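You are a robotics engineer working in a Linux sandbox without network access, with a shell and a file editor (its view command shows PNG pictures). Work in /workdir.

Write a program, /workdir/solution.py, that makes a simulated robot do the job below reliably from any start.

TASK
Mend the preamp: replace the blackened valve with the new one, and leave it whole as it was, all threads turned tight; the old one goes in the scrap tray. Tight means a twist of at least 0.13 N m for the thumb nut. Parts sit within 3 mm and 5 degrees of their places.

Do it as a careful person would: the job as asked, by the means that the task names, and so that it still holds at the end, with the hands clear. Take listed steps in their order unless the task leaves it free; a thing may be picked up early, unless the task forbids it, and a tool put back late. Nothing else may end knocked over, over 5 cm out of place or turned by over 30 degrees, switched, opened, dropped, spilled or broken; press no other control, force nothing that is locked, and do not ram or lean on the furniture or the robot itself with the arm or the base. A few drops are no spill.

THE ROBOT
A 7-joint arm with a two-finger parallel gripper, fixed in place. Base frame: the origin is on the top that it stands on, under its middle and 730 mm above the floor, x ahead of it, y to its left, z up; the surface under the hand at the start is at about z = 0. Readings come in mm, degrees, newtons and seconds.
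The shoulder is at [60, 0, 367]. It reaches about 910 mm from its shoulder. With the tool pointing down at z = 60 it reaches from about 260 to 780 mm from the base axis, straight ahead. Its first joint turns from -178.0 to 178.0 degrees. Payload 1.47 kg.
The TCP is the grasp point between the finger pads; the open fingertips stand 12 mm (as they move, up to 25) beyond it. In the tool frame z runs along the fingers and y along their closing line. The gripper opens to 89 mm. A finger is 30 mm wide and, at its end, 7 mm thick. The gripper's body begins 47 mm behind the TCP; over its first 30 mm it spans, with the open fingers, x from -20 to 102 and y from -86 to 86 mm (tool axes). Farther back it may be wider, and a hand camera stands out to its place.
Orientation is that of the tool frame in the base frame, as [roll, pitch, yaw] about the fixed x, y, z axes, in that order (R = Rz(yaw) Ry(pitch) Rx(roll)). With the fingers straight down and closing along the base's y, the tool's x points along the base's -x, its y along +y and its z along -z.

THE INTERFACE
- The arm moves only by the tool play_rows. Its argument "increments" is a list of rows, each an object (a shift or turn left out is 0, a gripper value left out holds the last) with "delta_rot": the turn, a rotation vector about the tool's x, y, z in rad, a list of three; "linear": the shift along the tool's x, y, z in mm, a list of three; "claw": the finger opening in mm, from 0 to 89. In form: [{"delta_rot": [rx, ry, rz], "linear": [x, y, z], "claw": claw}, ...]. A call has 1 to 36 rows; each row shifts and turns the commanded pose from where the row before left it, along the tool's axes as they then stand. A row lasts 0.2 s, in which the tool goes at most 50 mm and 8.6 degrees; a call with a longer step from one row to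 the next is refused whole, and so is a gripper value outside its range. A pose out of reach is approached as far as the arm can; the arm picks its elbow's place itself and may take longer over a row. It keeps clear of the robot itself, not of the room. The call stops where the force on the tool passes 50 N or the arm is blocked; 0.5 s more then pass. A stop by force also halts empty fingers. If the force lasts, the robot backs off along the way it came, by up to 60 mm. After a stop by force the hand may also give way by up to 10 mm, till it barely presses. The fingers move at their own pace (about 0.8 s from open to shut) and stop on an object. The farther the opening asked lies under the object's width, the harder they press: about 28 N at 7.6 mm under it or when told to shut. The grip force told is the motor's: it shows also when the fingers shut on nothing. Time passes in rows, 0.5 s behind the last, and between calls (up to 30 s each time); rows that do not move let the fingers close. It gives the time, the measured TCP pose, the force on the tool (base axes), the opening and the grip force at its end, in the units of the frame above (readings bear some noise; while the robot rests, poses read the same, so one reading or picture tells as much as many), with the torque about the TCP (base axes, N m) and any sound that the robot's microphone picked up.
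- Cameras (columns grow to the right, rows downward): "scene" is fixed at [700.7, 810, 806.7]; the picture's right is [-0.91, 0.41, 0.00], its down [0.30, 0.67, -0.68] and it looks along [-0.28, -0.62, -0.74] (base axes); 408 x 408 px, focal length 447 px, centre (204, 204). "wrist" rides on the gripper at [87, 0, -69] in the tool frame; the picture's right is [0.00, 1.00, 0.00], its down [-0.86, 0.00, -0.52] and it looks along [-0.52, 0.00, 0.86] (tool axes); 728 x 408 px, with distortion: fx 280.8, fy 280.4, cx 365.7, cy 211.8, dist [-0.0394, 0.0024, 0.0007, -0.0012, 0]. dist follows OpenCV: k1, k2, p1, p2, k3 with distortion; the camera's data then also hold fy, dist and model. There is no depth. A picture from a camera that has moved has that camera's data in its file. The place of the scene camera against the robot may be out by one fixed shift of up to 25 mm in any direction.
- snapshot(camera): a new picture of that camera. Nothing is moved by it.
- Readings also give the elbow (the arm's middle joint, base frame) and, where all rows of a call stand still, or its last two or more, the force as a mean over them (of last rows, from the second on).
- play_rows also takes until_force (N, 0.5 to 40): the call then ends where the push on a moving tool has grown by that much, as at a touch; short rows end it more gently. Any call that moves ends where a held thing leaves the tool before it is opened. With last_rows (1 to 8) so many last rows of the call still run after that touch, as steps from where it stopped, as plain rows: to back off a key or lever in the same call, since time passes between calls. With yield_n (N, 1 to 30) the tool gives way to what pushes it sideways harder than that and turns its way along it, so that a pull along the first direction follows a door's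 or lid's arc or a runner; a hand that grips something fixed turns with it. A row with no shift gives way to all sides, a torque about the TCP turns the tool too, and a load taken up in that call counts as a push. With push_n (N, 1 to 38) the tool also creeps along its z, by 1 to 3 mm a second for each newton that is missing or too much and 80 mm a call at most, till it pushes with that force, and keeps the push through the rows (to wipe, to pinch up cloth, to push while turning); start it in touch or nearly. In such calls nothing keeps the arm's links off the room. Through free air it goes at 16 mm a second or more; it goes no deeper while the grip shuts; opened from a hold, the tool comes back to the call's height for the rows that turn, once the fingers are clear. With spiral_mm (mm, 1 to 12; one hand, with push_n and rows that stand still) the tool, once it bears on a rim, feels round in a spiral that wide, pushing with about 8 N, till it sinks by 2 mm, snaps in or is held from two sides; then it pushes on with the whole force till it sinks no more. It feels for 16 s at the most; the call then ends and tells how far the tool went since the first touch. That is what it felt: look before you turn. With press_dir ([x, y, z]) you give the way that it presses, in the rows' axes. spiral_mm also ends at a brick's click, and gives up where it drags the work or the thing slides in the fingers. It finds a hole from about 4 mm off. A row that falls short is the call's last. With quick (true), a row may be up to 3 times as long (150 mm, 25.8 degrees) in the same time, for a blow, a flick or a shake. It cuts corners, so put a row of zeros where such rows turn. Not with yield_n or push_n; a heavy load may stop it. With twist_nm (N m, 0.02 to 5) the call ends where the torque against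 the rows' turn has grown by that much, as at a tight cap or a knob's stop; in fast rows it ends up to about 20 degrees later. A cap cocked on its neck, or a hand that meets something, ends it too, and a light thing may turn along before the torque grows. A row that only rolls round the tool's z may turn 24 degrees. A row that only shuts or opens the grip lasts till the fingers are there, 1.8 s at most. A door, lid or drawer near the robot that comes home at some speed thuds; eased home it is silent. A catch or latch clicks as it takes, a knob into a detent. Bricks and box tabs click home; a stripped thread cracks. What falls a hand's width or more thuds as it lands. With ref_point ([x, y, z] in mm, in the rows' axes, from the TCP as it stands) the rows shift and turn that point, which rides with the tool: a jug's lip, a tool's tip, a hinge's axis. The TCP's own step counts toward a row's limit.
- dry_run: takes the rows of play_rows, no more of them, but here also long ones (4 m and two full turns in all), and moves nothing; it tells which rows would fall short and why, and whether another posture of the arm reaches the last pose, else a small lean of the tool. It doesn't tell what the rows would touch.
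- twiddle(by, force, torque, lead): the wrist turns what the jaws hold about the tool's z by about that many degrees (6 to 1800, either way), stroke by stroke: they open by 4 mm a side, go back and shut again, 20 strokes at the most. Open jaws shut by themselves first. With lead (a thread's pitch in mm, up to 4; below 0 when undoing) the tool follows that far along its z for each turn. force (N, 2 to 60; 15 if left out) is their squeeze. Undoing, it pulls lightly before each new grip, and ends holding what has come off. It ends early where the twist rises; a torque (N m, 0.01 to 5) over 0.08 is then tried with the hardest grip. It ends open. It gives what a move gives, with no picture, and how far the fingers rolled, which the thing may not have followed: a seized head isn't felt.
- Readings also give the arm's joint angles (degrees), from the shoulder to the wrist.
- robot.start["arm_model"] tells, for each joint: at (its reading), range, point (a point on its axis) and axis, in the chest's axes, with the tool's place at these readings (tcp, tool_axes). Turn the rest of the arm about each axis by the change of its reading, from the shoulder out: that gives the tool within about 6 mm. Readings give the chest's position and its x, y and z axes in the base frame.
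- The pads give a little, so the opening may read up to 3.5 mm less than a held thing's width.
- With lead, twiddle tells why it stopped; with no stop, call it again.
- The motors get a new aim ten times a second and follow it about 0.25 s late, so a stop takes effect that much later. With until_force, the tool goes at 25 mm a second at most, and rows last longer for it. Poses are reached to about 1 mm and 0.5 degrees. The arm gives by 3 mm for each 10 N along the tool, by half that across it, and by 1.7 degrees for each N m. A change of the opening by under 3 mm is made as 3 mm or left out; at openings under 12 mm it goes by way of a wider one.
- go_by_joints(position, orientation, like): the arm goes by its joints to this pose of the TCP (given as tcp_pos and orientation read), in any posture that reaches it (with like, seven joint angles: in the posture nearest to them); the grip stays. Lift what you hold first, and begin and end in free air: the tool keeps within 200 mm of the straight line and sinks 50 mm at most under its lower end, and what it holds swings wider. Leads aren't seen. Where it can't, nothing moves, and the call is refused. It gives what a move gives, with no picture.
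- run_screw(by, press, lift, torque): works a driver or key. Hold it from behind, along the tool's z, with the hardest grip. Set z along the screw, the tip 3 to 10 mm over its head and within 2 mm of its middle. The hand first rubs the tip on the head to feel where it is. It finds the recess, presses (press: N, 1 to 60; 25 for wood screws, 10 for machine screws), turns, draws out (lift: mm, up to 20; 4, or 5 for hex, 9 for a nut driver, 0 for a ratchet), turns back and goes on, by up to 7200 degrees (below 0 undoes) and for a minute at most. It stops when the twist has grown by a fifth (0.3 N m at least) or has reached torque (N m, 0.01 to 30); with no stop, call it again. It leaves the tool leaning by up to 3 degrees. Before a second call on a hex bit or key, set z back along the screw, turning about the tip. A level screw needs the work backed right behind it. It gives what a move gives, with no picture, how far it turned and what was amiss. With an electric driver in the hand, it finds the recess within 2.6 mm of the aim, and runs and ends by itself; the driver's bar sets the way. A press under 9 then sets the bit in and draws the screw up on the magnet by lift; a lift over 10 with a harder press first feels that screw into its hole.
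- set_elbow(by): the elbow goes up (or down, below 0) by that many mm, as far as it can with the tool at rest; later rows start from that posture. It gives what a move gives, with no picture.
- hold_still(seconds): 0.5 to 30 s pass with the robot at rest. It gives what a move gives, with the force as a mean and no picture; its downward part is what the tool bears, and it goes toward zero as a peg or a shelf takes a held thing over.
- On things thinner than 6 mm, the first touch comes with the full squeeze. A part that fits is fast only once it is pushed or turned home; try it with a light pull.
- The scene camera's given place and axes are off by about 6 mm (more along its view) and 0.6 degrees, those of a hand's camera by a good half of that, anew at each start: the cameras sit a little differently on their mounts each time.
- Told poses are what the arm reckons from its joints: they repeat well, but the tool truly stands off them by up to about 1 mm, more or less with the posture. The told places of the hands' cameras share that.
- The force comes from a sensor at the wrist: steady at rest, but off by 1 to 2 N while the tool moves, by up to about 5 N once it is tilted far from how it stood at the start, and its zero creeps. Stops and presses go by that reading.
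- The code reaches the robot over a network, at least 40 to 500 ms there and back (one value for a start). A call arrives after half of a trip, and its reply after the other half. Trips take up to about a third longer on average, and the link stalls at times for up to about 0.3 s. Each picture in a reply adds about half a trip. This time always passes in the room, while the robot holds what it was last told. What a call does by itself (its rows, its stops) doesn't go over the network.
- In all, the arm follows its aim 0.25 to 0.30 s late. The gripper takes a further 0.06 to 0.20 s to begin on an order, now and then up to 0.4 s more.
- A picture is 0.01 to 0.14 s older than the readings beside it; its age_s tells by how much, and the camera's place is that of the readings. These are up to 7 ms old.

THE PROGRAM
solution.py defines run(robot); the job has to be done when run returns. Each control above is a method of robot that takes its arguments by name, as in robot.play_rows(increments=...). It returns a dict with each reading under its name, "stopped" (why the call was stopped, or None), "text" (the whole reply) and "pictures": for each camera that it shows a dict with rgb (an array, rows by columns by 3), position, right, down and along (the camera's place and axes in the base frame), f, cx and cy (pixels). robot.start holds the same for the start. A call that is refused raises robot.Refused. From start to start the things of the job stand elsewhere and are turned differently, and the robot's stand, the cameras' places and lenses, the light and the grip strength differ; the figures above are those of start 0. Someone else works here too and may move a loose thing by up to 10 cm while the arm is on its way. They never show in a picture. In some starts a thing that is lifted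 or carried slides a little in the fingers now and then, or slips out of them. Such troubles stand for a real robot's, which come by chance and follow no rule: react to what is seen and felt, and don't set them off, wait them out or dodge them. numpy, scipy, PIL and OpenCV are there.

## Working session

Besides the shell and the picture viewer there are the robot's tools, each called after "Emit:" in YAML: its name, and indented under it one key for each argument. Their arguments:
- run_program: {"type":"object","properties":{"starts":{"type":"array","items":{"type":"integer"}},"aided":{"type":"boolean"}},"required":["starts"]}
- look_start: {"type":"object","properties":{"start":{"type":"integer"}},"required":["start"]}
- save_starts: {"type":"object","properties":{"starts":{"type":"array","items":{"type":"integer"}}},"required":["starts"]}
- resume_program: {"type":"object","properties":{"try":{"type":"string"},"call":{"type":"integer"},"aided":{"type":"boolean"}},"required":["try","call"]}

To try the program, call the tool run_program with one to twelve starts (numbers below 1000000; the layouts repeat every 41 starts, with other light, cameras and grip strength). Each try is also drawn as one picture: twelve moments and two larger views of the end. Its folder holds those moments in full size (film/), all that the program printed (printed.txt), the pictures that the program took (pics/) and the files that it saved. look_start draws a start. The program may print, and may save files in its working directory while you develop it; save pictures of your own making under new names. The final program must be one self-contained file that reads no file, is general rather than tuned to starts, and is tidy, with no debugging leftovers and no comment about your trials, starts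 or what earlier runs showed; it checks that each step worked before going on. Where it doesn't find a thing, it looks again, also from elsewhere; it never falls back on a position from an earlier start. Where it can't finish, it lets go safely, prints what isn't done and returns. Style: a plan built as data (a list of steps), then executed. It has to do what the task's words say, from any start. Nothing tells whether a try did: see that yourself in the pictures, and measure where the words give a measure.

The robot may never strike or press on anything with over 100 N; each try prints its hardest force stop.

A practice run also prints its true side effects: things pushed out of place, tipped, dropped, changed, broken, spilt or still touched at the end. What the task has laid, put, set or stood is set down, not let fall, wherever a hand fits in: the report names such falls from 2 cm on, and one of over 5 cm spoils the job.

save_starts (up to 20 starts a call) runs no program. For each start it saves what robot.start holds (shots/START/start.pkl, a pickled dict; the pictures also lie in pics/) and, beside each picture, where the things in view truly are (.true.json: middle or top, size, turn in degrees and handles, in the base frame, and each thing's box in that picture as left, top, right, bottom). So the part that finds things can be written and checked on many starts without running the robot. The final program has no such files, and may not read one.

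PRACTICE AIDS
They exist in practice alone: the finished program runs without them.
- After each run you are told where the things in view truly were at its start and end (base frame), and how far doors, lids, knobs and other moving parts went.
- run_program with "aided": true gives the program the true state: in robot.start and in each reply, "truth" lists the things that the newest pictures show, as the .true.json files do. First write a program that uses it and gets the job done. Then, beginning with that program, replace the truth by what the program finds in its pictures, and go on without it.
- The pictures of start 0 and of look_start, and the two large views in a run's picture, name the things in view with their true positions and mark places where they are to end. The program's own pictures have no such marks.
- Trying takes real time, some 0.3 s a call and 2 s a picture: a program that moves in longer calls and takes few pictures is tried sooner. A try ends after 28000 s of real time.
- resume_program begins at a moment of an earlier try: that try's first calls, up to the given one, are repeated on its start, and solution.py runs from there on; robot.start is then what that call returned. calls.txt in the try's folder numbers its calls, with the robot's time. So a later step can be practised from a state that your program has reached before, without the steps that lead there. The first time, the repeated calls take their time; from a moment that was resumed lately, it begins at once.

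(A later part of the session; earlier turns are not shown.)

```bash
cd /workdir && dev/st 035; W=200 dev/ctx 035 5 'slide the preamp back' 1 28; cat dev/ctx dev/tr
```

```text
start0 | pop | l102.4 s100.7 snap | l132.7 s120.9 | l142.9 s138.0 tw1! | l143.0 s142.5 s142.5 tw40 tw21! | |
start2 | pop | F | l102.1 s100.0 s100.5 | l132.5 s120.5 | l142.2 s137.3 tw2! | l142.4 s137.8 tw40 tw1! | |
start3 | pop | F | l102.0 s101.7 s100.7 s97.6 s97.8 F l101.5 s100.3 s98.6 snap | l132.3 s120.3 | F F F l143.3 s143.2 s138.2 tw10! | l142.3 s137.8 tw1! | |
start5 | pop | F l101.9 s100.7 snap | l136.1 s124.1 | l141.9 s142.1 s141.6 tw1! | l142.0 s141.5 s141.0 s140.8 s136.9 tw1! | F F F
start7 | pop | l102.4 s101.2 snap | l132.9 s121.6 | l143.9 s139.1 tw40 tw1! | l142.2 s137.4 tw40 tw1! | |
start8 | pop | F | l102.3 s100.9 snap | l132.4 s120.2 | l142.7 s138.0 tw11! | l142.6 s137.7 tw11! | |
 height 1.15
== slide the preamp back 19
#498 839.60 travel<approach<slide_preamp [541.7,304.4,180.1] az 25.80 q7 8 F [0.4,-0.7,0.7] Mz -0.02 gap 35.20 
#499 841.20 swing<travel<approach [570.2,381.9,179.7] az 69.80 q7 -32 F [0.6,-0.7,0.9] Mz -0.01 gap 35.20 
#500 842.50 grip<travel<approach [570.0,382.1,179.5] az 69.70 q7 -32 F [0.4,-0.7,0.8] Mz -0.01 gap 60.40 
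#501 843.80 touch<touch<travel uf10 [570.6,381.7,165.2] az 69.70 q7 -32 F [0.2,-0.6,0.8] Mz -0.01 gap 60.40 
#503 look
 fit 514 match 0.83 moved [-0.44 0.13 -0.19] [-0.11 -0.24 -0. ]
 seen preamp True [569.31 381.36 -0.19] -110.14 err [0.2 0.2] true z 58.0 yaw -110.0 tilt 0
#504 845.90 come_down<close_on<slide_preamp [569.5,381.9,153.8] az 69.70 q7 -32 F [0.5,-0.7,0.7] Mz -0.01 gap 60.40 
#505 848.40 touch<touch<come_down uf6 [569.5,381.7,120.2] az 69.70 q7 -32 F [0.5,-0.7,0.6] Mz -0.01 gap 60.40 
#506 850.10 grip<shut_on<close_on [569.7,381.7,120.5] az 69.90 q7 -32 F [0.4,-0.8,0.7] Mz 0.03 gap 44.00 
#507 851.80 touch<touch<slide_preamp uf28 [572.7,384.8,119.9] az 69.80 q7 -32 F [7.0,6.1,0.7] Mz -0.21 gap 44.00 STOP touch@5
#508 853.50 grip<slide_preamp<slide_back [572.7,384.8,119.9] az 69.80 q7 -32 F [0.3,-0.6,0.7] Mz -0.02 gap 59.60 
#509 854.50 slide_preamp<slide_back [570.5,381.6,166.2] az 69.80 q7 -32 F [0.1,-0.8,0.8] Mz -0.02 gap 59.60 
#511 look
 fit 514 match 0.82 moved [-0.16 -0.98 -0.11] [-0.1 -0.24 -0.34]
 seen preamp True [572.15 383.48 -0.11] -110.49 err [1. 0.2] true z 58.0 yaw -110.0 tilt 0
 FAILED the preamp doesn't slide as it should
#512 857.00 grip<get_clear<recover [570.5,381.9,166.1] az 69.80 q7 -32 F [0.3,-0.6,0.8] Mz -0.02 gap 73.60 
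#513 859.50 touch<touch<get_clear uf15 [570.9,381.4,210.8] az 69.80 q7 -32 F [0.3,-0.4,0.5] Mz -0.02 gap 73.60 
#514 860.70 survey<recover [570.4,381.7,328.9] az 69.80 q7 -32 F [0.1,-0.8,0.3] Mz -0.02 gap 0.00 
#515 863.10 swing<view_from_above<survey [352.0,302.0,389.9] az 46.10 q7 -1 F [0.6,-0.9,0.6] Mz 0.06 gap 0.00 
#517 look
#518 866.90 swing<view_from_above<survey [572.1,248.7,391.2] az 25.70 q7 0 F [0.6,-0.9,0.7] Mz 0.04 gap 0.00 
#520 look
#521 870.50 swing<view_from_above<survey [477.7,44.0,390.5] az 6.00 q7 0 F [0.9,-1.2,0.9] Mz 0.09 gap 0.00 
#523 look
 fit 514 match 0.91 moved [ 0.3 0.44 -0.34] [-0.06 -0.03 0.05]
 seen preamp True [572.46 383.92 -0.34] -110.43 err [1.3 0.6] true z 58.0 yaw -110.0 tilt 0
#!/bin/bash
# ctx run start pattern before after [nth]
grep -v 'search\|^$' /workdir/runs/$1_start$2/trace.txt | grep -B$4 -A$5 -m${6:-1} "$3" | tail -n $(($4+$5+1)) | sed -e 's/stopped in row \([0-9]*\): the force on the tool changed.*/touch@\1/' -e "s/{'until_force': \([0-9.]*\)}/uf\1/" -e 's/, /,/g' -e 's/  */ /g' -e 's/; the commanded pose is now the measured one//' | uniq | cut -c1-${W:-150}
#!/bin/bash
# tr run start from-pattern count
sed -n "/$3/,\$p" /workdir/runs/$1_start$2/trace.txt | grep -v 'survey\|travel<\|^$' | sed -e 's/stopped in row \([0-9]*\): the force on the tool changed by as much as was asked.*/touch@\1/' -e "s/{'until_force': \(.*\)}/uf\1/" -e 's/, /,/g' -e 's/  */ /g' | uniq | cut -c1-${5:-170} | head -${4:-40}
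```

```bash
cd /workdir && grep -n "#507\|#506" runs/035_start5/trace.txt | cut -c1-600; grep -n "slide_preamp" runs/035_start5/trace.txt | grep touch | cut -c1-330; sed -n '507p' runs/035_start5/calls.txt | cut -c1-600; grep -v 'search' runs/035_start5/trace.txt | grep -A8 'FAILED' | grep FAILED; cat runs/035_start5/printed.txt
```

```text
627:#506 850.10 grip<shut_on<close_on  [569.7, 381.7, 120.5] az 69.90 q7 -32 F [0.4, -0.8, 0.7] Mz 0.03 gap 44.00  
628:#507 851.80 touch<touch<slide_preamp {'until_force': 28} [572.7, 384.8, 119.9] az 69.80 q7 -32 F [7.0, 6.1, 0.7] Mz -0.21 gap 44.00 STOP stopped in row 5: the force on the tool changed by as much as was asked; the commanded pose now lies on the ro 
46:#35 46.20 touch<touch<slide_preamp {'until_force': 28} [568.9, 380.1, 121.0] az -110.20 q7 146 F [9.5, 6.6, 0.1] Mz 0.15 gap 44.00  
628:#507 851.80 touch<touch<slide_preamp {'until_force': 28} [572.7, 384.8, 119.9] az 69.80 q7 -32 F [7.0, 6.1, 0.7] Mz -0.21 gap 44.00 STOP stopped in row 5: the force on the tool changed by as much as was asked; the commanded pose now lies on the ro 
663:#532 889.20 touch<touch<slide_preamp {'until_force': 28} [574.7, 385.9, 120.5] az -110.40 q7 147 F [7.8, 5.3, 0.8] Mz -0.03 gap 44.00 STOP stopped in row 5: the force on the tool changed by as much as was asked; the commanded pose now lies on the ro 
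698:#557 924.90 touch<touch<slide_preamp {'until_force': 28} [578.2, 389.3, 119.6] az 69.50 q7 -32 F [7.8, 5.4, 0.9] Mz 0.10 gap 44.00 STOP stopped in row 6: the force on the tool changed by as much as was asked; the commanded pose now lies on the ro 
507 853.5 s play_rows
   FAILED the robot refused: it found no way there; nothing moved
   FAILED the preamp doesn't slide as it should
   FAILED the preamp doesn't slide as it should
   FAILED the preamp doesn't slide as it should
Trying to slide the preamp back: the preamp doesn't slide as it should.
Trying to slide the preamp back: the preamp doesn't slide as it should.
Trying to slide the preamp back: the preamp doesn't slide as it should.
Not done: slide the preamp back; look the work over.
```

```bash
cd /workdir && cat dev/trace.py; for s in 2 3 8; do W=200 dev/ctx 035 $s 'FAILED' 9 1; echo; done
```

```text
# ---- development trace
import pickle as _pk, time as _tm, traceback as _tb
_LOG=open('trace.txt','w'); _TRUTH=[]; _VIEWS=[]
def L(*a):
    _LOG.write(' '.join(np.array2string(x,precision=2,suppress_small=True) if isinstance(x,np.ndarray) else f'{x:.2f}' if isinstance(x,float) else str(x) for x in a)+'\n'); _LOG.flush()
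class _Robot:
    def __init__(s,r): s.r=r; s.start=r.start; s.Refused=r.Refused; s.n=0
    def __getattr__(s,name):
        f=getattr(s.r,name)
        def g(**k):
            s.n+=1
            try: o=f(**k)
            except s.Refused as e:
                L(f'#{s.n} REFUSED',e,{a:np.round(b).tolist() for a,b in k.items() if a!='increments'},'from',s.q); raise
            s.q=o.get('joint angles')
            if o.get('truth'): _TRUTH[:]=o['truth']
            if name=='snapshot': L(f'#{s.n} look'); return o
            if name=='hold_still': return o
            x=o['text'].split('chest axes')[-1].split('\n')[1:]
            opts={a:b for a,b in k.items() if a not in('increments','position','orientation','like','camera')}
            import sys; fr=sys._getframe(1); st=[]
            while fr and len(st)<12:
                if fr.f_code.co_name not in('play','go','move','call','carry_out','run','g','w','<module>','_run0'): st.append(fr.f_code.co_name)
                if fr.f_code.co_name=='carry_out': break
                fr=fr.f_back
            L(f'#{s.n}',o['t'],'<'.join(st[:3]),opts or '',o['tcp_pos'],'az',round(wrap(o['orientation'][2]),1),'q7',round(o['joint angles'][6]),'F',o['wrist_force'],'Mz',o['moment'][2],'gap',o['finger_gap'],'STOP '+o['stopped'][:110] if o['stopped'] else '',' | '.join(l[:160] for l in x if l and not l.startswith(('mean','picture','stopped'))))
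            if o.get('truth'): _TRUTH[:]=o['truth']
            return o
        return g
def _wrap(cls,name,after):
    f=getattr(cls,name)
    def w(s,*a,**k):
        r=f(s,*a,**k); after(s,r,*a); return r
    setattr(cls,name,w)
def _truth(part):
    p=part.pose((0,0,25)) if 'valve' in part.name else part.pose((0,18,0)) if part.name=='preamp' else part.pose.p
    c=[t for t in _TRUTH if part.name.split()[-1] in t['name'].split()[-1:]]
    if not c: return ''
    t=min(c,key=lambda t:np.linalg.norm(np.array(t.get('centre',t.get('top')))[:2]-p[:2]))
    return f"err {np.round(p[:2]-t.get('centre',t.get('top'))[:2],1)} true z {t.get('centre',t.get('top'))[2]} yaw {t['yaw']} tilt {t.get('tilt')}"
def _seen(s,r,part,*a): L('   seen',part.name,r,*((part.pose.p,part.pose.yaw,_truth(part)) if r else ()))
_wrap(Bench,'spot',_seen); _wrap(Bench,'confirm',_seen)
_wrap(Handler,'check_grasp',lambda s,r,v,*a:L('   grasp',s.bench.grasp.p,np.degrees(Rotation.from_matrix(s.bench.grasp.R).as_euler('xyz')),'vs home',*([s.bench.home(s.bench.held).local((v.tool@s.bench.grasp).p)] if a else [])))
_wrap(Handler,'hold',lambda s,r,*a:L('   hold',s.bench.grasp.p,np.degrees(Rotation.from_matrix(s.bench.grasp.R).as_euler('xyz'))))
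def _keep(s,v):
    b=s.bench; _VIEWS.append(dict(n=s.arm.robot.n,told=(v.told.p,v.told.R),mount=v.mount.copy(),tool=(v.tool.p,v.tool.R),gap=s.arm.gap,wood=b.wood,truth=list(_TRUTH),held=b.held and b.held.name,grasp=b.held and (b.grasp.p,b.grasp.R),
        parts={p.name:(p.fitted,p.pose and (p.pose.p,p.pose.R)) for p in b.parts}))
_wrap(Handler,'look',_keep)
_fit0=fit; _best0=best_fit; _quiet=[0]
def _say(tag,model,pose,r): L('  ',tag,len(model.points),'match',float(r[1]),'moved',r[0].p-pose.p,np.degrees(turn_between(pose.R,r[0].R)))
def fit(views,model,pose,*a,**k):
    r=_fit0(views,model,pose,*a,**k)
    if _quiet[0]: _quiet[0]+=1
    else: _say('fit',model,pose,r)
    return r
def best_fit(views,model,gs,*a,**k):
    _quiet[0]=1; r=_best0(views,model,gs,*a,**k); _say(f'best({_quiet[0]-1})',model,gs[0],r); _quiet[0]=0; return r
_search0=Sight.search
def _search(s,*a,**k):
    r=_search0(s,*a,**k); L('   search',[(round(x[0],2),np.round(x[1].p[:2]).astype(int).tolist()) for x in r]); return r
Sight.search=_search
_sound0=soundness
def soundness(v,p):
    r=_sound0(v,p); L('   sound',r); return r
_stripe0=stripe_angle
def stripe_angle(v,p):
    r=_stripe0(v,p); L('   stripe',r,None if r is None else wrap(r+p.yaw),[(t['yaw']) for t in _TRUTH if t['name']=='valve']); return r
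_carry0=carry_out
def carry_out(job,name,*a):
    L('==',name,round(_tm.process_time())); return _carry0(job,name,*a)
_F0=Failed.__init__
def _F(s,m): _F0(s,m); L('   FAILED',m)
Failed.__init__=_F
_run0=run
def run(robot):
    try: _run0(_Robot(robot))
    finally: _pk.dump(_VIEWS,open('views.pkl','wb'))
_wrap(Job,'height_over_home',lambda s,r,*a:L('   height',float(r)))
 hold [ 0.17 0. 54.84] [-179.97 0.09 -160.13]
#184 297.80 lift_out<pull_old_valve [483.2,313.7,137.9] az 57.70 q7 -20 F [-0.2,-0.3,-0.4] Mz 0.01 gap 27.70 
== lay the blackened valve in the scrap tray 8
#185 298.90 travel<inspect<scrap_old_valve [483.0,313.8,179.5] az 57.70 q7 -20 F [-0.4,-0.4,-0.5] Mz 0.02 gap 27.70 
#186 301.00 swing<travel<inspect [530.6,70.6,222.5] az 57.70 q7 -49 F [-0.3,0.0,-0.5] Mz 0.02 gap 27.70 
#188 look
 fit 90 match 0.93 moved [-1.77 -0.5 0. ] [0. 0. 0.05]
 seen scrap tray True [528.67 69.27 0. ] -134.95 err [-1.3 -1.7] true z 4.0 yaw -135.0 tilt None
#189 REFUSED it found no way there; nothing moved {'position': [512.0,86.0,180.0],'like': [27.0,12.0,0.0,138.0,-81.0,47.0,140.0],'orientation': [180.0,-50.0,-45.0]} from None
 FAILED the robot refused: it found no way there; nothing moved
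#190 308.30 swing<travel<scrap_old_valve [512.4,87.1,179.3] az -44.50 q7 140 F [1.7,-0.9,-3.0] Mz -0.04 gap 27.70 

#202 look
 fit 100 match 0.26 moved [-1.05 3.95 -0.07] [-0.25 -0.01 0. ]
 best(45) 100 match 0.51 moved [ 0.85 -2.44 0.01] [ 3.52 -0.04 -0.18]
 best(15) 100 match 0.38 moved [ 4.66 -5.14 -0.02] [ 0. -0. -0.]
 best(15) 100 match 0.36 moved [ 0.75 -11.51 -0. ] [ 0. -0. -0.]
 best(15) 100 match 0.43 moved [ 1.47 -7.95 -0.01] [ 0. -0. -0.]
 best(15) 100 match 0.44 moved [ 4.92 -2.89 -0. ] [ 0. -0. 0.]
 best(45) 100 match 0.52 moved [-6.89 8.26 0.11] [ 2.28 0.04 -0. ]
 seen blackened valve False
 FAILED the blackened valve isn't where it was
#203 397.40 grip<get_clear<recover [563.5,31.2,243.9] az -44.90 q7 49 F [0.2,0.1,-0.7] Mz 0.00 gap 57.20 

#183 309.40 lift_out<pull_old_valve [498.7,295.2,136.1] az 57.40 q7 -23 F [0.2,0.6,-0.3] Mz 0.00 gap 27.50 
== lay the blackened valve in the scrap tray 6
#184 310.60 travel<inspect<scrap_old_valve [498.9,295.5,179.3] az 57.40 q7 -23 F [0.4,0.1,0.0] Mz 0.01 gap 27.50 
#185 312.80 swing<travel<inspect [565.5,33.3,222.2] az 57.40 q7 -54 F [0.3,0.4,0.0] Mz 0.02 gap 27.50 
#187 look
 fit 90 match 0.81 moved [-0.06 -0.62 -0. ] [ 0. -0. -0.01]
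 best(1) 90 match 0.99 moved [ 3.49 -1.42 -0. ] [-0. -0. -0.04]
 seen scrap tray True [563.36 33.87 -0. ] 44.96 err [-2.6 -2.1] true z 4.0 yaw -135.0 tilt None
#188 REFUSED it found no way there; nothing moved {'position': [548.0,50.0,180.0],'like': [20.0,15.0,0.0,135.0,-86.0,44.0,138.0],'orientation': [180.0,-50.0,-45.0]} from None
 FAILED the robot refused: it found no way there; nothing moved
#189 320.70 swing<travel<scrap_old_valve [547.8,50.4,179.5] az -45.10 q7 138 F [0.1,0.2,0.4] Mz -0.06 gap 27.50 
```

View /workdir/runs/035_start5/film.png

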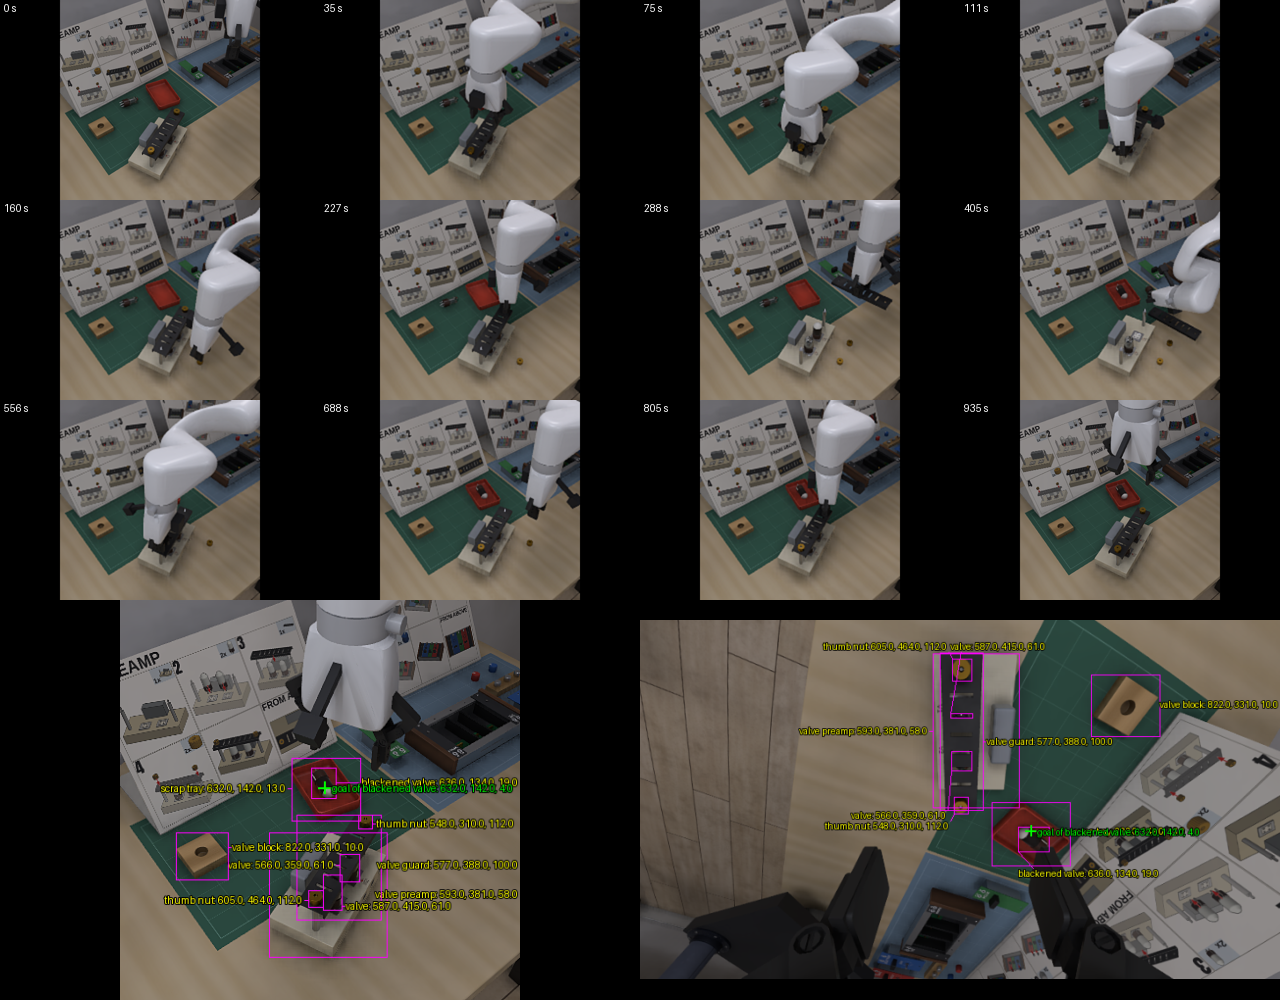

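```bash
cd /workdir && sed -n 30,60p runs/035_start5/trace.txt | cut -c1-220; cat src/00_head.py | sed -n 1,130p
```

```text
   fit 514 match 0.48 moved [ 0.21 -4.87 -0.  ] [ 0.   -0.   -0.49]
   fit 514 match 0.37 moved [-0.23 -4.06 -0.  ] [ 0.   -0.   -4.12]
   fit 514 match 0.37 moved [ 0.34 -3.85 -0.  ] [ 0.   -0.    3.24]
   fit 514 match 0.47 moved [-4.37 -2.69 -0.  ] [ 0.    0.   -0.47]
   fit 514 match 0.31 moved [ 3.42 -4.88 -0.  ] [-0.   -0.   -0.62]
   fit 514 match 0.94 moved [ 1.01 -1.9  -0.  ] [ 0.   -0.   -0.24]
== bring the preamp within reach 3
#27 34.40 swing<travel<approach  [595.2, 394.6, 180.2] az -110.70 q7 147 F [0.1, 0.1, 0.0] Mz -0.02 gap 50.00  
#28 35.50 grip<travel<approach  [594.8, 394.7, 179.7] az -110.70 q7 147 F [0.1, 0.1, 0.0] Mz -0.01 gap 60.00  
#29 36.70 touch<touch<travel {'until_force': 10} [594.9, 394.7, 165.4] az -110.70 q7 147 F [0.1, 0.0, 0.1] Mz -0.01 gap 60.00  
#31 look
   fit 514 match 0.98 moved [0.35 0.06 0.15] [ 0.17  0.11 -0.05]
   seen preamp True [595.24 394.59   0.15] -110.79 err [0.1 0.2] true z 58.0 yaw -111.0 tilt 0
#32 38.90 come_down<close_on<slide_preamp  [595.4, 395.1, 154.4] az -110.70 q7 146 F [0.1, 0.3, 0.2] Mz -0.01 gap 60.00  
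#33 41.40 touch<touch<come_down {'until_force': 6} [594.5, 394.1, 120.7] az -110.70 q7 146 F [-0.1, 0.0, -0.1] Mz -0.02 gap 60.00  
#34 43.20 grip<shut_on<close_on  [594.9, 394.5, 120.7] az -110.70 q7 146 F [0.2, 0.2, 0.2] Mz -0.03 gap 44.00  
#35 46.20 touch<touch<slide_preamp {'until_force': 28} [568.9, 380.1, 121.0] az -110.20 q7 146 F [9.5, 6.6, 0.1] Mz 0.15 gap 44.00  
#36 47.90 grip<slide_preamp<draw_near  [568.9, 380.2, 121.0] az -110.10 q7 146 F [0.3, 0.1, 0.0] Mz -0.01 gap 59.60  
#37 48.90 slide_preamp<draw_near  [565.4, 377.6, 165.6] az -110.90 q7 146 F [0.3, 0.1, 0.0] Mz 0.00 gap 59.60  
#39 look
   fit 514 match 0.98 moved [0.15 0.66 0.08] [0.15 0.05 0.52]
   seen preamp True [569.39 380.95   0.08] -110.27 err [ 0.3 -0.3] true z 58.0 yaw -110.0 tilt 0
== take off the left thumb nut 3
#40 51.10 travel<approach<straddle  [565.0, 377.1, 179.6] az -110.90 q7 146 F [0.3, 0.0, -0.1] Mz -0.02 gap 59.60  
#41 54.80 swing<travel<approach  [590.9, 452.7, 180.2] az 40.40 q7 0 F [0.1, 0.0, 0.0] Mz -0.02 gap 59.60  
#42 56.50 grip<travel<approach  [590.9, 452.7, 180.2] az 40.40 q7 0 F [0.1, 0.1, 0.0] Mz -0.02 gap 34.80  
#43 57.50 touch<touch<travel {'until_force': 10} [596.9, 458.2, 178.2] az 40.40 q7 0 F [0.1, -0.1, 0.2] Mz -0.02 gap 34.80  
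#45 look
   fit 514 match 0.84 moved [-0.44  0.11 -0.13] [-0.06 -0.11  0.13]
   seen preamp True [568.95 381.06  -0.13] -110.14 err [-0.2 -0.1] true z 58.0 yaw -110.0 tilt 0
#46 59.80 come_down<straddle<unscrew  [597.2, 458.3, 165.4] az 40.40 q7 0 F [0.1, 0.1, -0.2] Mz -0.02 gap 34.80  
"""Mend the valve preamp: nuts off, guard off, valves swapped, guard on, nuts tight.

Things are found in the hand camera's pictures by fitting the edges of simple
models to them; the same fit calibrates the camera on its mount.  The job is a
list of steps (see make_plan), each of which checks its own result.
Lengths are in mm, angles in degrees unless they are rotation vectors.
"""
from contextlib import suppress
from dataclasses import dataclass, field
from functools import cached_property
from itertools import product

import cv2
import numpy as np
from scipy import ndimage
from scipy.spatial.transform import Rotation


class Failed(Exception):
    """A step did not work, and may be tried again."""


# ------------------------------------------------------------------ geometry

UP = np.array([0.0, 0.0, 1.0])


def vec(*parts):
    return np.array(parts, float)


def unit(v):
    return v / np.maximum(np.linalg.norm(v, axis=-1, keepdims=True), 1e-9)


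def turn(axis, degrees):
    return Rotation.from_euler(axis, degrees, degrees=True).as_matrix()


def turn_by(rotvec):
    return Rotation.from_rotvec(rotvec).as_matrix()


def turn_between(a, b):
    """The rotation vector, in a's axes, that takes the frame a to the frame b."""
    return Rotation.from_matrix(a.T @ b).as_rotvec()


def heading(degrees):
    return vec(np.cos(np.radians(degrees)), np.sin(np.radians(degrees)), 0)


def azimuth(v):
    return float(np.degrees(np.arctan2(v[1], v[0])))


def wrap(degrees):
    return (degrees + 180) % 360 - 180


def frame(z, x):
    """The frame with this z axis whose x axis lies nearest to x."""
    z = unit(z)
    x = unit(x - z * (x @ z))
    return np.column_stack([x, np.cross(z, x), z])


def downward(degrees, lean=0.0):
    """Fingers down with the camera toward an azimuth, then leant so that they point that way."""
    return frame(-UP, heading(degrees)) @ turn("y", lean)


@dataclass
class Pose:
    p: np.ndarray
    R: np.ndarray = field(default_factory=lambda: np.eye(3))

    def __matmul__(self, other):
        return Pose(self.p + self.R @ other.p, self.R @ other.R)

    def __call__(self, points):
        return np.asarray(points, float) @ self.R.T + self.p

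    def inv(self):
        return Pose(-self.R.T @ self.p, self.R.T)

    def local(self, points):
        return (np.asarray(points, float) - self.p) @ self.R

    def shifted(self, by):
        return Pose(self.p + by, self.R)

    def raised(self, by):
        return self.shifted(UP * by)

    def backed(self, by):
        return self.shifted(-self.R[:, 2] * by)

    def nudged(self, step):
        """Moved by a shift and a rotation vector in its own axes."""
        return self @ Pose(step[:3], turn_by(step[3:]))

    @property
    def yaw(self):
        return azimuth(self.R[:, 0])

    @property
    def tilt(self):
        return float(np.degrees(np.arccos(np.clip(self.R[2, 2], -1, 1))))


def flat_pose(p, yaw, z=0.0):
    return Pose(vec(p[0], p[1], z), turn("z", yaw))


def grid(xs, ys, z):
    x, y = np.meshgrid(xs, ys, indexing="ij")
    return np.column_stack([x.ravel(), y.ravel(), np.full(x.size, float(z))])


def circle(radius, z, count):
    return np.array([heading(angle) * radius + UP * z for angle in np.arange(count) * 360 / count])


def border(half_x, half_y, z):
    """Points round an oblong."""
    along = vec(-0.75, -0.25, 0.25, 0.75)
    return np.vstack([grid(half_x * along, (-half_y, half_y), z), grid((-half_x, half_x), half_y * along, z)])
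```

```bash
cd /workdir && grep -v 'search\|^$' runs/035_start2/trace.txt | grep -A16 -m1 'touch<line_up' | cut -c1-210 | sed -e 's/, /,/g' -e 's/  */ /g'; echo; grep -v 'search\|^$' runs/035_start3/trace.txt | sed -n '/== fit the new/,/== put the guard/p' | grep -v 'travel<\|survey\| fit \|best(' | sed -e 's/, /,/g' -e 's/  */ /g' -e 's/stopped in row \([0-9]*\): the force on the tool changed[^|]*/touch@\1/' | cut -c1-170 | sed -n '1,200p' | awk '/line_up/{f=1} f' | head -60
```

```text
#293 482.90 touch<touch<line_up {'until_force': 3.0} [485.6,315.5,102.1] az 87.60 q7 -49 F [-0.9,-0.1,0.5] Mz 0.03 gap 27.70 STOP stopped in row 8: the force on the tool changed by as much as was asked; the
#295 look
 best(5) 100 match 0.59 moved [-0.09 0.71 -0. ] [-0.1 -0.11 -0. ]
 best(25) 100 match 0.62 moved [ 0.2 -2.54 0.39] [ 3.66 -3.02 0.01]
 grasp [-0.09 -0.04 53.46] [ 179.79 0.23 -129.97] vs home [-2.8 0.86 12. ]
#296 484.90 line_up<fit_new_valve [485.5,315.3,105.0] az 87.60 q7 -49 F [-0.7,-0.5,-0.1] Mz 0.02 gap 27.70 
#297 485.70 settle<sink<fit_new_valve [483.3,314.6,104.8] az 87.60 q7 -49 F [-0.5,-0.4,-0.2] Mz 0.02 gap 27.70 
#298 487.40 touch<touch<sink {'until_force': 4} [483.1,314.1,100.0] az 87.60 q7 -49 F [-1.1,-0.9,0.9] Mz 0.03 gap 27.70 STOP stopped in row 6: the force on the tool changed by as much as was asked; the comm
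#299 490.30 touch<touch<fit_new_valve {'until_force': 26} [483.8,316.9,94.6] az 87.60 q7 -49 F [-0.8,0.6,2.4] Mz -0.01 gap 27.70 STOP stopped in row 10: the force on the tool changed by as much as was asked
#300 491.60 fit_new_valve [483.2,314.7,103.9] az 87.60 q7 -49 F [-0.6,-0.6,-0.3] Mz 0.01 gap 27.70 
#301 492.40 settle<sink<fit_new_valve [483.4,315.0,104.2] az 87.60 q7 -49 F [-0.5,-0.5,-0.4] Mz 0.02 gap 27.70 
#302 493.20 settle<sink<fit_new_valve [482.3,314.1,104.2] az 87.60 q7 -49 F [-0.5,-0.5,-0.2] Mz 0.02 gap 27.70 
#303 494.00 settle<sink<fit_new_valve [482.8,314.4,105.0] az 87.60 q7 -49 F [-0.7,-0.4,-0.3] Mz 0.02 gap 27.70 
#304 495.70 touch<touch<sink {'until_force': 4} [483.7,315.5,100.5] az 87.60 q7 -49 F [-0.3,1.6,1.6] Mz 0.01 gap 27.70 STOP stopped in row 6: the force on the tool changed by as much as was asked; the comma
#305 498.30 touch<touch<fit_new_valve {'until_force': 26} [483.9,315.9,90.4] az 87.40 q7 -49 F [-6.8,-2.7,20.4] Mz -0.05 gap 27.70 
#306 499.00 release<let_go<fit_new_valve [483.9,315.9,90.4] az 87.50 q7 -49 F [-6.9,-2.7,20.6] Mz -0.05 gap 27.70 
#307 500.60 grip<release<let_go [483.8,315.6,90.3] az 87.40 q7 -49 F [-0.4,-0.1,0.4] Mz 0.02 gap 43.20 

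#294 572.20 line_up<fit_new_valve [490.7,296.7,113.2] az 106.90 q7 -72 F [0.2,-0.4,-0.6] Mz -0.01 gap 27.60 
#295 574.90 touch<touch<line_up {'until_force': 3.0} [491.3,297.3,102.0] az 106.90 q7 -72 F [-0.3,-0.5,0.1] Mz 0.00 gap 27.60 STOP touch@8
#297 look
 grasp [-0.88 0.55 53.73] [-179.85 0.12 -129.85] vs home [-1.76 1.32 12. ]
#298 577.80 line_up<fit_new_valve [490.2,296.1,105.2] az 106.90 q7 -72 F [-0.1,-0.5,-0.7] Mz -0.01 gap 27.60 
#299 578.90 settle<sink<fit_new_valve [488.4,295.9,104.9] az 106.90 q7 -72 F [0.1,-0.6,-0.7] Mz -0.01 gap 27.60 
#300 580.70 touch<touch<sink {'until_force': 4} [488.8,295.8,101.7] az 106.90 q7 -72 F [0.3,-0.3,-0.2] Mz 0.00 gap 27.60 STOP touch@5
#302 look
 grasp [-0.66 0.57 53.53] [-179.87 0.13 -129.85] vs home [-0.59 0.03 12. ]
#303 583.70 sink<fit_new_valve [488.5,295.6,105.2] az 106.90 q7 -72 F [-0.3,-0.5,-0.6] Mz -0.01 gap 27.60 
#304 584.70 settle<sink<fit_new_valve [488.5,295.6,105.0] az 106.90 q7 -72 F [-0.2,-0.5,-0.6] Mz 0.00 gap 27.60 
#305 586.60 touch<touch<sink {'until_force': 4} [489.0,295.1,100.7] az 106.90 q7 -72 F [0.1,-0.6,0.8] Mz 0.01 gap 27.60 STOP touch@5
#306 589.60 touch<touch<fit_new_valve {'until_force': 26} [489.2,296.5,91.9] az 106.70 q7 -72 F [-8.1,-5.2,23.8] Mz -0.12 gap 27.60 
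#307 592.10 fit_new_valve [488.6,294.6,103.9] az 106.90 q7 -72 F [0.3,-0.2,-0.9] Mz -0.01 gap 27.60 
#308 593.20 settle<sink<fit_new_valve [488.8,294.9,104.0] az 106.90 q7 -72 F [0.3,-0.2,-1.0] Mz 0.00 gap 27.60 
#309 594.30 settle<sink<fit_new_valve [487.7,295.7,104.9] az 106.90 q7 -71 F [0.2,-0.3,-1.0] Mz 0.00 gap 27.60 
#310 595.30 settle<sink<fit_new_valve [488.9,294.7,104.6] az 106.90 q7 -72 F [-0.2,-0.4,-0.8] Mz 0.00 gap 27.60 
#311 597.60 touch<touch<sink {'until_force': 4} [489.0,296.2,97.6] az 106.90 q7 -71 F [0.3,0.4,0.6] Mz -0.03 gap 27.60 STOP touch@6
#312 600.30 touch<touch<fit_new_valve {'until_force': 26} [489.5,296.0,91.9] az 106.70 q7 -71 F [-6.8,-4.0,21.4] Mz -0.16 gap 27.60 
#313 603.00 fit_new_valve [488.2,295.0,105.2] az 106.90 q7 -71 F [0.3,-0.5,-0.8] Mz 0.00 gap 27.60 
#314 604.00 settle<sink<fit_new_valve [488.3,295.1,105.0] az 106.90 q7 -71 F [0.2,-0.5,-0.9] Mz -0.01 gap 27.60 
#315 606.30 touch<touch<sink {'until_force': 4} [489.1,296.0,97.8] az 106.80 q7 -71 F [0.0,0.1,0.8] Mz -0.04 gap 27.60 STOP touch@6
#316 608.90 touch<touch<fit_new_valve {'until_force': 26} [489.4,296.2,91.7] az 106.60 q7 -71 F [-7.5,-4.5,21.9] Mz -0.18 gap 27.60 
#317 611.60 fit_new_valve [487.9,295.0,104.1] az 106.90 q7 -71 F [-0.2,-0.3,-0.8] Mz 0.00 gap 27.60 
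 FAILED the new valve doesn't go home
#318 614.30 touch<touch<get_clear {'until_force': 15} [488.2,294.9,149.7] az 106.90 q7 -71 F [0.0,0.0,-0.5] Mz 0.00 gap 27.60 
#322 look
#325 look
#328 look
 seen preamp True [504.32 320.05 0.36] -123.04 err [-1.6 0.2] true z 58.0 yaw -123.0 tilt 0
 seen scrap tray True [569.01 35.81 -0. ] 45.23 err [ 3. -0.2] true z 4.0 yaw -135.0 tilt None
 seen guard True [523.4 480.56 9. ] -134.97 err [-2.6 0.6] true z 5.0 yaw -135.0 tilt 0
 seen left thumb nut True [419.29 359.98 -0.03] 149.90 err [-1.7 -0. ] true z 7.0 yaw 78.0 tilt 0
 seen right thumb nut True [372.95 284.32 -0.01] 165.20 err [-2. -0.7] true z 7.0 yaw 102.0 tilt 0
 seen blackened valve True [578.72 9.48 18.6 ] 115.25 err [-0.2 0.8] true z 19.0 yaw -141.0 tilt 92
#330 637.70 touch<touch<travel {'until_force': 10} [600.9,225.1,110.6] az -24.80 q7 48 F [-0.2,-0.4,-0.7] Mz 0.00 gap 27.60 
#332 look
#333 642.00 touch<touch<set_down {'until_force': 5} [600.6,225.1,74.3] az -24.80 q7 48 F [0.0,-0.3,-0.7] Mz 0.00 gap 27.60 
#334 644.30 touch<touch<set_down {'until_force': 3.0} [600.3,224.9,63.9] az -24.80 q7 48 F [-0.1,-0.3,0.2] Mz 0.00 gap 27.60 STOP touch@7
#335 645.30 release<set_down<put_aside [600.0,224.7,64.4] az -24.80 q7 48 F [-0.1,-0.3,-0.8] Mz 0.00 gap 27.60 
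#336 646.80 grip<release<set_down [601.4,225.2,64.4] az -24.80 q7 48 F [0.0,-0.5,0.0] Mz 0.00 gap 43.60 
#337 648.50 release<set_down<put_aside [600.0,225.2,109.4] az -24.80 q7 48 F [-0.4,-0.7,-0.2] Mz -0.01 gap 43.60 
#341 look
 seen new valve True [599.86 227.67 11.98] 105.05 err [-0.1 1.7] true z 37.0 yaw 106.0 tilt 0
#343 659.00 touch<touch<travel {'until_force': 10} [600.0,227.9,111.4] az 22.90 q7 1 F [0.0,-0.6,0.1] Mz 0.00 gap 43.60 
#345 look
 seen new valve True [598.82 225.88 11.83] 105.05 err [-1.2 -0.1] true z 37.0 yaw 106.0 tilt 0
 stripe -1.08 103.97 [-123.0,106.0]
#348 668.50 touch<touch<travel {'until_force': 10} [599.8,227.9,110.4] az 54.00 q7 -30 F [-0.1,-0.1,0.0] Mz 0.00 gap 43.60 
#350 look
 seen new valve True [599.89 225.38 11.76] 103.97 err [-0.1 -0.6] true z 37.0 yaw 106.0 tilt 0
#351 671.80 come_down<close_on<pick_up [600.4,225.5,99.2] az 54.00 q7 -31 F [0.2,-0.4,0.1] Mz 0.00 gap 43.60 
#352 674.50 touch<touch<come_down {'until_force': 6} [600.3,225.8,66.1] az 54.00 q7 -30 F [0.0,-0.3,0.3] Mz 0.00 gap 43.60 
#353 676.50 grip<shut_on<close_on [599.6,225.6,65.5] az 54.00 q7 -30 F [-0.1,-0.4,0.1] Mz 0.01 gap 27.60 
 hold [ 0.09 -0. 53.74] [179.92 0.06 -49.97]
#354 678.10 pick_up<fetch<fit_new_valve [599.7,225.6,75.9] az 54.00 q7 -30 F [0.1,-0.2,-0.6] Mz -0.01 gap 27.60 
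#355 679.20 pick_up<fetch<fit_new_valve [600.0,225.9,111.9] az 54.00 q7 -30 F [-0.3,0.1,-0.5] Mz -0.01 gap 27.60 
#357 look
 grasp [-1.34 0.47 55.04] [179.92 0.07 -49.97] vs home
 stripe 0.59 104.55 [-123.0,106.0]
```

```bash
cd /workdir && for f in runs/03[0-5]_start*/trace.txt; do echo -n "$(dirname $f | cut -d/ -f2) "; sed -n '/== fit the new/,/== put the guard/p' $f | grep 'touch<line_up\|touch<fit_new\|press_home' | sed -e 's/, /,/g' -e 's/  */ /g' -e 's/stopped in row \([0-9]*\): the force on the tool changed[^|]*/touch@\1/' -e "s/{'until_force': \([0-9.]*\)}/uf\1/" -e 's/touch<touch<//' -e 's/az .* F /F/' -e 's/gap [0-9.]*//' -e 's/^#[0-9]* [0-9.]* //' -e 's/fit_new_valve//' -e 's/line_up uf3.0 \(\[[^]]*\]\).*/rim \1/' | cut -c1-110 | tr '\n' ';'; echo; done | grep rim | cut -c1-520; grep -h 'pop' runs/035*/trace.txt | cut -c1-200 | head -3
```

```text
031_start0 travel<line_up<press_home [372.5,151.4,229.6] F[0.0,-0.9,-0.9] Mz 0.00  ;line_up<press_home< [526.2,349.5,113.6] F[0.2,-0.6,-0.6] Mz 0.00  ;rim [525.5,350.1,101.5];line_up<press_home< [526.5,349.5,104.7] F[0.0,-0.3,-0.7] Mz 0.00  ;settle<press_home< [524.5,348.7,104.2] F[-0.1,-0.4,-0.7] Mz 0.00  ;settle<press_home< [523.6,349.0,104.9] F[-0.2,-0.4,-0.8] Mz -0.01  ;press_home uf3.0 [523.9,349.3,102.7] F[0.0,-0.5,1.0] Mz 0.00  STOP touch@4;press<press_home< {'push_n': 24,'spiral_mm': 3} [525.9,350.3,90.8] F
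034_start0 travel<line_up<press_home [465.0,193.9,230.1] F[0.0,-0.8,-1.0] Mz -0.01  ;line_up<press_home< [527.6,351.1,114.2] F[-0.2,-0.4,-0.6] Mz 0.01  ;rim [528.4,351.8,104.7];line_up<press_home< [528.2,351.8,107.8] F[-0.1,-0.6,-0.7] Mz 0.00  ;settle<press_home< [526.4,350.3,107.4] F[-0.3,-0.4,-0.4] Mz 0.00  ;press_home uf3.0 [526.1,350.5,103.4] F[0.2,-0.5,0.1] Mz 0.00  STOP touch@4;press<press_home< {'push_n': 24,'spiral_mm': 3} [527.1,351.3,92.8] F[-0.4,-1.2,0.9] Mz -0.01  STOP stopped in ;
034_start1 travel<line_up<press_home [479.7,135.4,179.2] F[-0.1,0.0,-1.0] Mz 0.00  ;line_up<press_home< [416.4,250.8,110.9] F[-0.3,-0.2,-0.8] Mz 0.00  ;rim [416.6,250.4,101.7];line_up<press_home< [416.6,250.6,104.9] F[-0.2,0.0,-0.6] Mz 0.00  ;settle<press_home< [415.4,248.7,104.5] F[-0.2,-0.1,-0.4] Mz 0.00  ;press_home uf3.0 [416.0,248.9,100.4] F[0.6,-0.4,1.1] Mz -0.01  STOP touch@4;press<press_home< {'push_n': 24,'spiral_mm': 3} [416.9,249.0,89.7] F[-0.5,-0.6,0.6] Mz 0.01  STOP stopped in r;
034_start2 travel<line_up<press_home [372.3,226.3,230.4] F[-0.7,-0.1,-0.4] Mz 0.01  ;line_up<press_home< [485.1,314.9,114.2] F[-0.6,-0.2,-0.1] Mz 0.02  ;rim [485.9,315.3,102.2];line_up<press_home< [484.9,314.7,105.0] F[-0.6,-0.3,-0.2] Mz 0.02  ;settle<press_home< [484.4,314.8,105.1] F[-0.4,-0.4,0.9] Mz 0.01  ;settle<press_home< [482.9,315.4,105.9] F[-0.1,-0.1,0.7] Mz 0.02  ;settle<press_home< [482.5,314.3,105.4] F[-0.2,-0.2,0.5] Mz 0.01  ;press_home uf3.0 [483.3,314.6,100.5] F[-0.2,0.2,3.1] Mz 0.00  ;press<press_ho
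034_start3 travel<line_up<press_home [646.7,283.5,229.5] F[-0.4,-0.4,-0.8] Mz 0.00  ;line_up<press_home< [491.3,295.1,115.6] F[0.0,-0.4,-0.9] Mz -0.01  ;rim [491.6,295.3,106.1];line_up<press_home< [491.2,295.3,109.0] F[-0.2,-0.3,-0.4] Mz -0.01  ;settle<press_home< [489.0,294.7,109.4] F[-0.1,-0.2,-1.0] Mz -0.01  ;press_home uf3.0 [489.2,294.8,104.7] F[0.5,-0.4,-0.5] Mz 0.00  STOP touch@3;press<press_home< {'push_n': 24,'spiral_mm': 3} [490.2,294.9,94.3] F[-0.8,-1.1,0.8] Mz 0.01  STOP stopped in r;
034_start7 travel<line_up<press_home [525.4,148.8,180.0] F[0.0,1.0,-0.7] Mz 0.00  ;line_up<press_home< [335.9,74.4,112.2] F[-0.1,0.2,-0.9] Mz 0.01  ;rim [336.7,74.2,102.0];line_up<press_home< [335.9,73.9,105.0] F[-0.1,0.7,-0.6] Mz 0.00  ;settle<press_home< [333.5,73.2,104.7] F[-0.2,0.7,-0.5] Mz 0.00  ;settle<press_home< [334.4,71.9,105.7] F[-0.2,0.6,-0.4] Mz 0.00  ;settle<press_home< [333.6,73.3,104.4] F[-0.2,0.9,-0.3] Mz 0.00  ;press_home uf3.0 [334.2,73.0,100.7] F[-0.4,-0.7,0.8] Mz 0.03  STOP touch@4;press<press_
035_start0 rim [529.1,350.6,102.4]; uf26 [526.8,350.4,90.5] F[-6.4,-5.5,16.2] Mz -0.08  heard: snap;
035_start2 rim [485.6,315.5,102.1]; uf26 [483.8,316.9,94.6] F[-0.8,0.6,2.4] Mz -0.01  STOP touch@10; uf26 [483.9,315.9,90.4] F[-6.8,-2.7,20.4] Mz -0.05  ;
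035_start3 rim [491.3,297.3,102.0]; uf26 [489.2,296.5,91.9] F[-8.1,-5.2,23.8] Mz -0.12  ; uf26 [489.5,296.0,91.9] F[-6.8,-4.0,21.4] Mz -0.16  ; uf26 [489.4,296.2,91.7] F[-7.5,-4.5,21.9] Mz -0.18  ;rim [488.1,297.0,101.5]; uf26 [493.7,295.9,94.2] F[-2.6,-5.1,23.3] Mz -0.15  ; uf26 [490.7,295.3,89.4] F[-3.2,-2.5,16.2] Mz 0.00  heard: snap;
035_start5 rim [561.9,354.2,101.9]; uf26 [559.8,352.8,89.7] F[-7.7,-6.1,17.0] Mz -0.12  heard: snap;
035_start7 rim [337.3,73.7,102.4]; uf26 [334.7,71.9,90.3] F[0.3,0.7,0.8] Mz -0.05  STOP touch@10;
035_start8 rim [499.7,297.9,102.3]; uf26 [500.6,295.6,90.4] F[-4.6,-5.0,17.9] Mz 0.06  heard: snap;
#181 331.90 touch<lift_out<pull_old_valve {'until_force': 30} [526.3, 350.4, 111.1] az 86.30 q7 -48 F [-0.1, -0.1, -0.5] Mz 0.00 gap 27.60  heard: pop
#183 297.00 touch<lift_out<pull_old_valve {'until_force': 30} [483.6, 313.9, 113.8] az 57.70 q7 -20 F [-0.4, 0.1, -0.5] Mz 0.01 gap 27.70  heard: pop
#186 365.70 touch<lift_out<pull_old_valve {'until_force': 30} [488.7, 295.1, 112.7] az -103.10 q7 137 F [0.1, 0.1, -1.0] Mz -0.01 gap 27.60  heard: pop
```

```bash
cd /workdir && cp solution.py /tmp/sol_035.py && cat > solution.py <<'EOF'
import numpy as np
def show(tag,o):
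    x=o['text'].split('chest axes')[-1].split('\n')[1:]
    print(tag,o['t'],o['tcp_pos'],o['orientation'],'F',o['wrist_force'],'M',o['moment'],'gap',o['finger_gap'],o['stopped'],' | '.join(l[:200] for l in x if l))
def run(robot):
    s=robot.start
    show('start',s)
    if s['finger_gap']<35:
        for f in (15,28):
            show('push',robot.play_rows(increments=[{}]*10,push_n=f,yield_n=2))
        show('relax',robot.play_rows(increments=[{'linear':[0,0,-3]}]*2))
        show('still',robot.hold_still(seconds=0.5))
    else:
        from scipy.spatial.transform import Rotation as Ro
        R=Ro.from_euler('xyz',s['orientation'],degrees=True).as_matrix()
        show('lift',robot.play_rows(increments=[{'linear':[0,0,-2.5]}]))
        d=R.T@np.array([26,15,0.])/10
        for k in range(2):
            show('slide',robot.play_rows(increments=[{'linear':d.round(1).tolist()}]*5,until_force=28))
        show('lower',robot.play_rows(increments=[{'linear':[0,0,2.5]}]))
        show('open',robot.play_rows(increments=[{'claw':60}]))
        show('up',robot.play_rows(increments=[{'linear':[0,0,-25]}]*2))
EOF
```

```text
(no output)
```

Emit:
resume_program:
  try: "035_start3"
  call: 305

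```text
start 3: the program ran to its end; ended at 595 s after 4 calls; force stops 0; side effects: preamp valve2 is still touched; picture: runs/036_start3/film.png
truly, at the start (base frame, mm): valve preamp middle [521.0, 310.0, 58.0], turned -123.0 degrees; valve guard middle [506.0, 320.0, 100.0], turned -123.0 degrees; valve middle [523.0, 345.0, 61.0], turned -123.0 degrees; valve middle [662.0, 189.0, 15.0], turned 52.0 degrees; thumb nut middle [551.0, 389.0, 112.0], turned -123.0 degrees; thumb nut middle [461.0, 252.0, 112.0], turned -123.0 degrees; blackened valve middle [490.0, 295.0, 61.0], turned -123.0 degrees; scrap tray top [566.0, 36.0, 4.0], turned -135.0 degrees
truly, at the end (base frame, mm): valve preamp middle [521.0, 310.0, 58.0], turned -123.0 degrees; valve guard middle [526.0, 480.0, 5.0], turned -135.0 degrees; valve middle [522.0, 345.0, 61.0], turned -123.0 degrees; valve middle [489.0, 295.0, 61.0], turned -123.0 degrees; thumb nut middle [421.0, 360.0, 7.0], turned 78.0 degrees; thumb nut middle [375.0, 285.0, 7.0], turned 102.0 degrees; blackened valve middle [562.0, 27.0, 19.0], turned -141.0 degrees; scrap tray top [566.0, 36.0, 4.0], turned -135.0 degrees; scrap tray middle [566.0, 36.0, 13.0], turned -135.0 degrees; valve block middle [786.0, 296.0, 10.0], turned -135.0 degrees; noise module middle [495.0, -38.0, 26.0], turned -138.0 degrees; preamp leaflet middle [783.0, -20.0, 133.0], turned -136.0 degrees; modular synth case middle [316.0, -104.0, 22.0], turned -135.0 degrees
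start 586.6 [488.9, 295.2, 100.8] [-180.0, -0.2, 106.9] F [0.1, -0.6, 0.8] M [0.04, -0.05, 0.01] gap 27.6 stopped in row 5: the force on the tool changed by as much as was asked; the commanded pose now lies on the row's line, as far along as the tool got stopped in row 5: the force on the tool changed by as much as was asked; the commanded pose now lies on the row's line, as far along as the tool got
push 589.5 [489.5, 296.3, 91.6] [-179.4, 0.1, 106.6] F [-1.3, -1.2, 13.4] M [-0.07, 0.06, -0.05] gap 27.6 None 
push 592.4 [489.7, 293.4, 86.4] [-180.0, -0.5, 106.4] F [-0.6, -3.0, 26.0] M [0.08, 0.03, -0.03] gap 27.6 None heard: snap
relax 593.7 [489.6, 292.9, 86.3] [179.8, -0.8, 106.3] F [4.2, 0.5, 13.2] M [0.16, -0.25, 0.03] gap 27.6 None 
still 595.0 [489.6, 292.9, 86.3] [179.8, -0.8, 106.3] F [4.6, 0.7, 12.8] M [0.17, -0.23, -0.01] gap 27.6 None
```

Emit:
resume_program:
  try: "035_start5"
  call: 506

```text
start 5: the program ran to its end; ended at 861 s after 6 calls; force stops 0; side effects: none; picture: runs/037_start5/film.png
truly, at the start (base frame, mm): valve preamp middle [612.0, 388.0, 58.0], turned -111.0 degrees; valve guard middle [595.0, 395.0, 100.0], turned -111.0 degrees; valve middle [605.0, 423.0, 61.0], turned -111.0 degrees; valve middle [750.0, 200.0, 15.0], turned -69.0 degrees; thumb nut middle [623.0, 471.0, 112.0], turned -111.0 degrees; thumb nut middle [566.0, 318.0, 112.0], turned -111.0 degrees; blackened valve middle [584.0, 367.0, 61.0], turned -111.0 degrees; scrap tray top [632.0, 142.0, 4.0], turned 33.0 degrees; scrap tray middle [632.0, 142.0, 13.0], turned 33.0 degrees; noise module middle [530.0, -3.0, 26.0], turned -138.0 degrees
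truly, at the end (base frame, mm): valve preamp middle [605.0, 386.0, 58.0], turned -111.0 degrees; valve guard middle [589.0, 392.0, 100.0], turned -111.0 degrees; valve middle [599.0, 420.0, 61.0], turned -111.0 degrees; valve middle [578.0, 364.0, 61.0], turned -111.0 degrees; thumb nut middle [618.0, 469.0, 112.0], turned -117.0 degrees; thumb nut middle [559.0, 315.0, 112.0], turned -83.0 degrees; valve block middle [822.0, 331.0, 10.0], turned -135.0 degrees; scrap tray middle [632.0, 142.0, 13.0], turned 33.0 degrees; preamp leaflet middle [838.0, 72.0, 133.0], turned -133.0 degrees; noise module middle [530.0, -3.0, 26.0], turned -138.0 degrees
start 852.8 [570.6, 383.2, 120.0] [-179.5, 0.8, 69.9] F [1.6, 2.1, 0.7] M [-0.1, 0.28, -0.06] gap 44.0 stopped in row 5: the force on the tool changed by as much as was asked; the commanded pose now lies on the row's line, as far along as the tool got stopped in row 5: the force on the tool changed by as much as was asked; the commanded pose now lies on the row's line, as far along as the tool got
lift 853.8 [570.4, 383.1, 120.0] [-179.8, 0.3, 69.9] F [4.7, 4.2, -4.2] M [0.0, 0.25, -0.06] gap 44.0 None 
slide 855.5 [575.9, 386.3, 119.8] [-179.4, 1.0, 69.4] F [-16.9, -9.9, 5.1] M [-0.15, 0.22, -0.36] gap 44.0 None 
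slide 857.1 [590.2, 394.1, 119.6] [-179.4, 0.9, 69.4] F [-13.1, -7.8, 2.8] M [-0.02, 0.24, -0.41] gap 44.0 None 
lower 858.0 [590.2, 394.1, 119.6] [-179.4, 0.9, 69.4] F [-16.0, -9.8, 6.5] M [0.03, 0.24, -0.29] gap 44.0 None 
open 859.6 [590.2, 394.1, 119.6] [-179.4, 0.9, 69.4] F [0.1, -0.7, 0.7] M [0.1, 0.0, -0.02] gap 59.6 None 
up 860.7 [596.8, 396.6, 170.8] [180.0, 0.0, 69.9] F [0.2, -0.7, 0.5] M [0.1, 0.0, -0.02] gap 59.6 None
```

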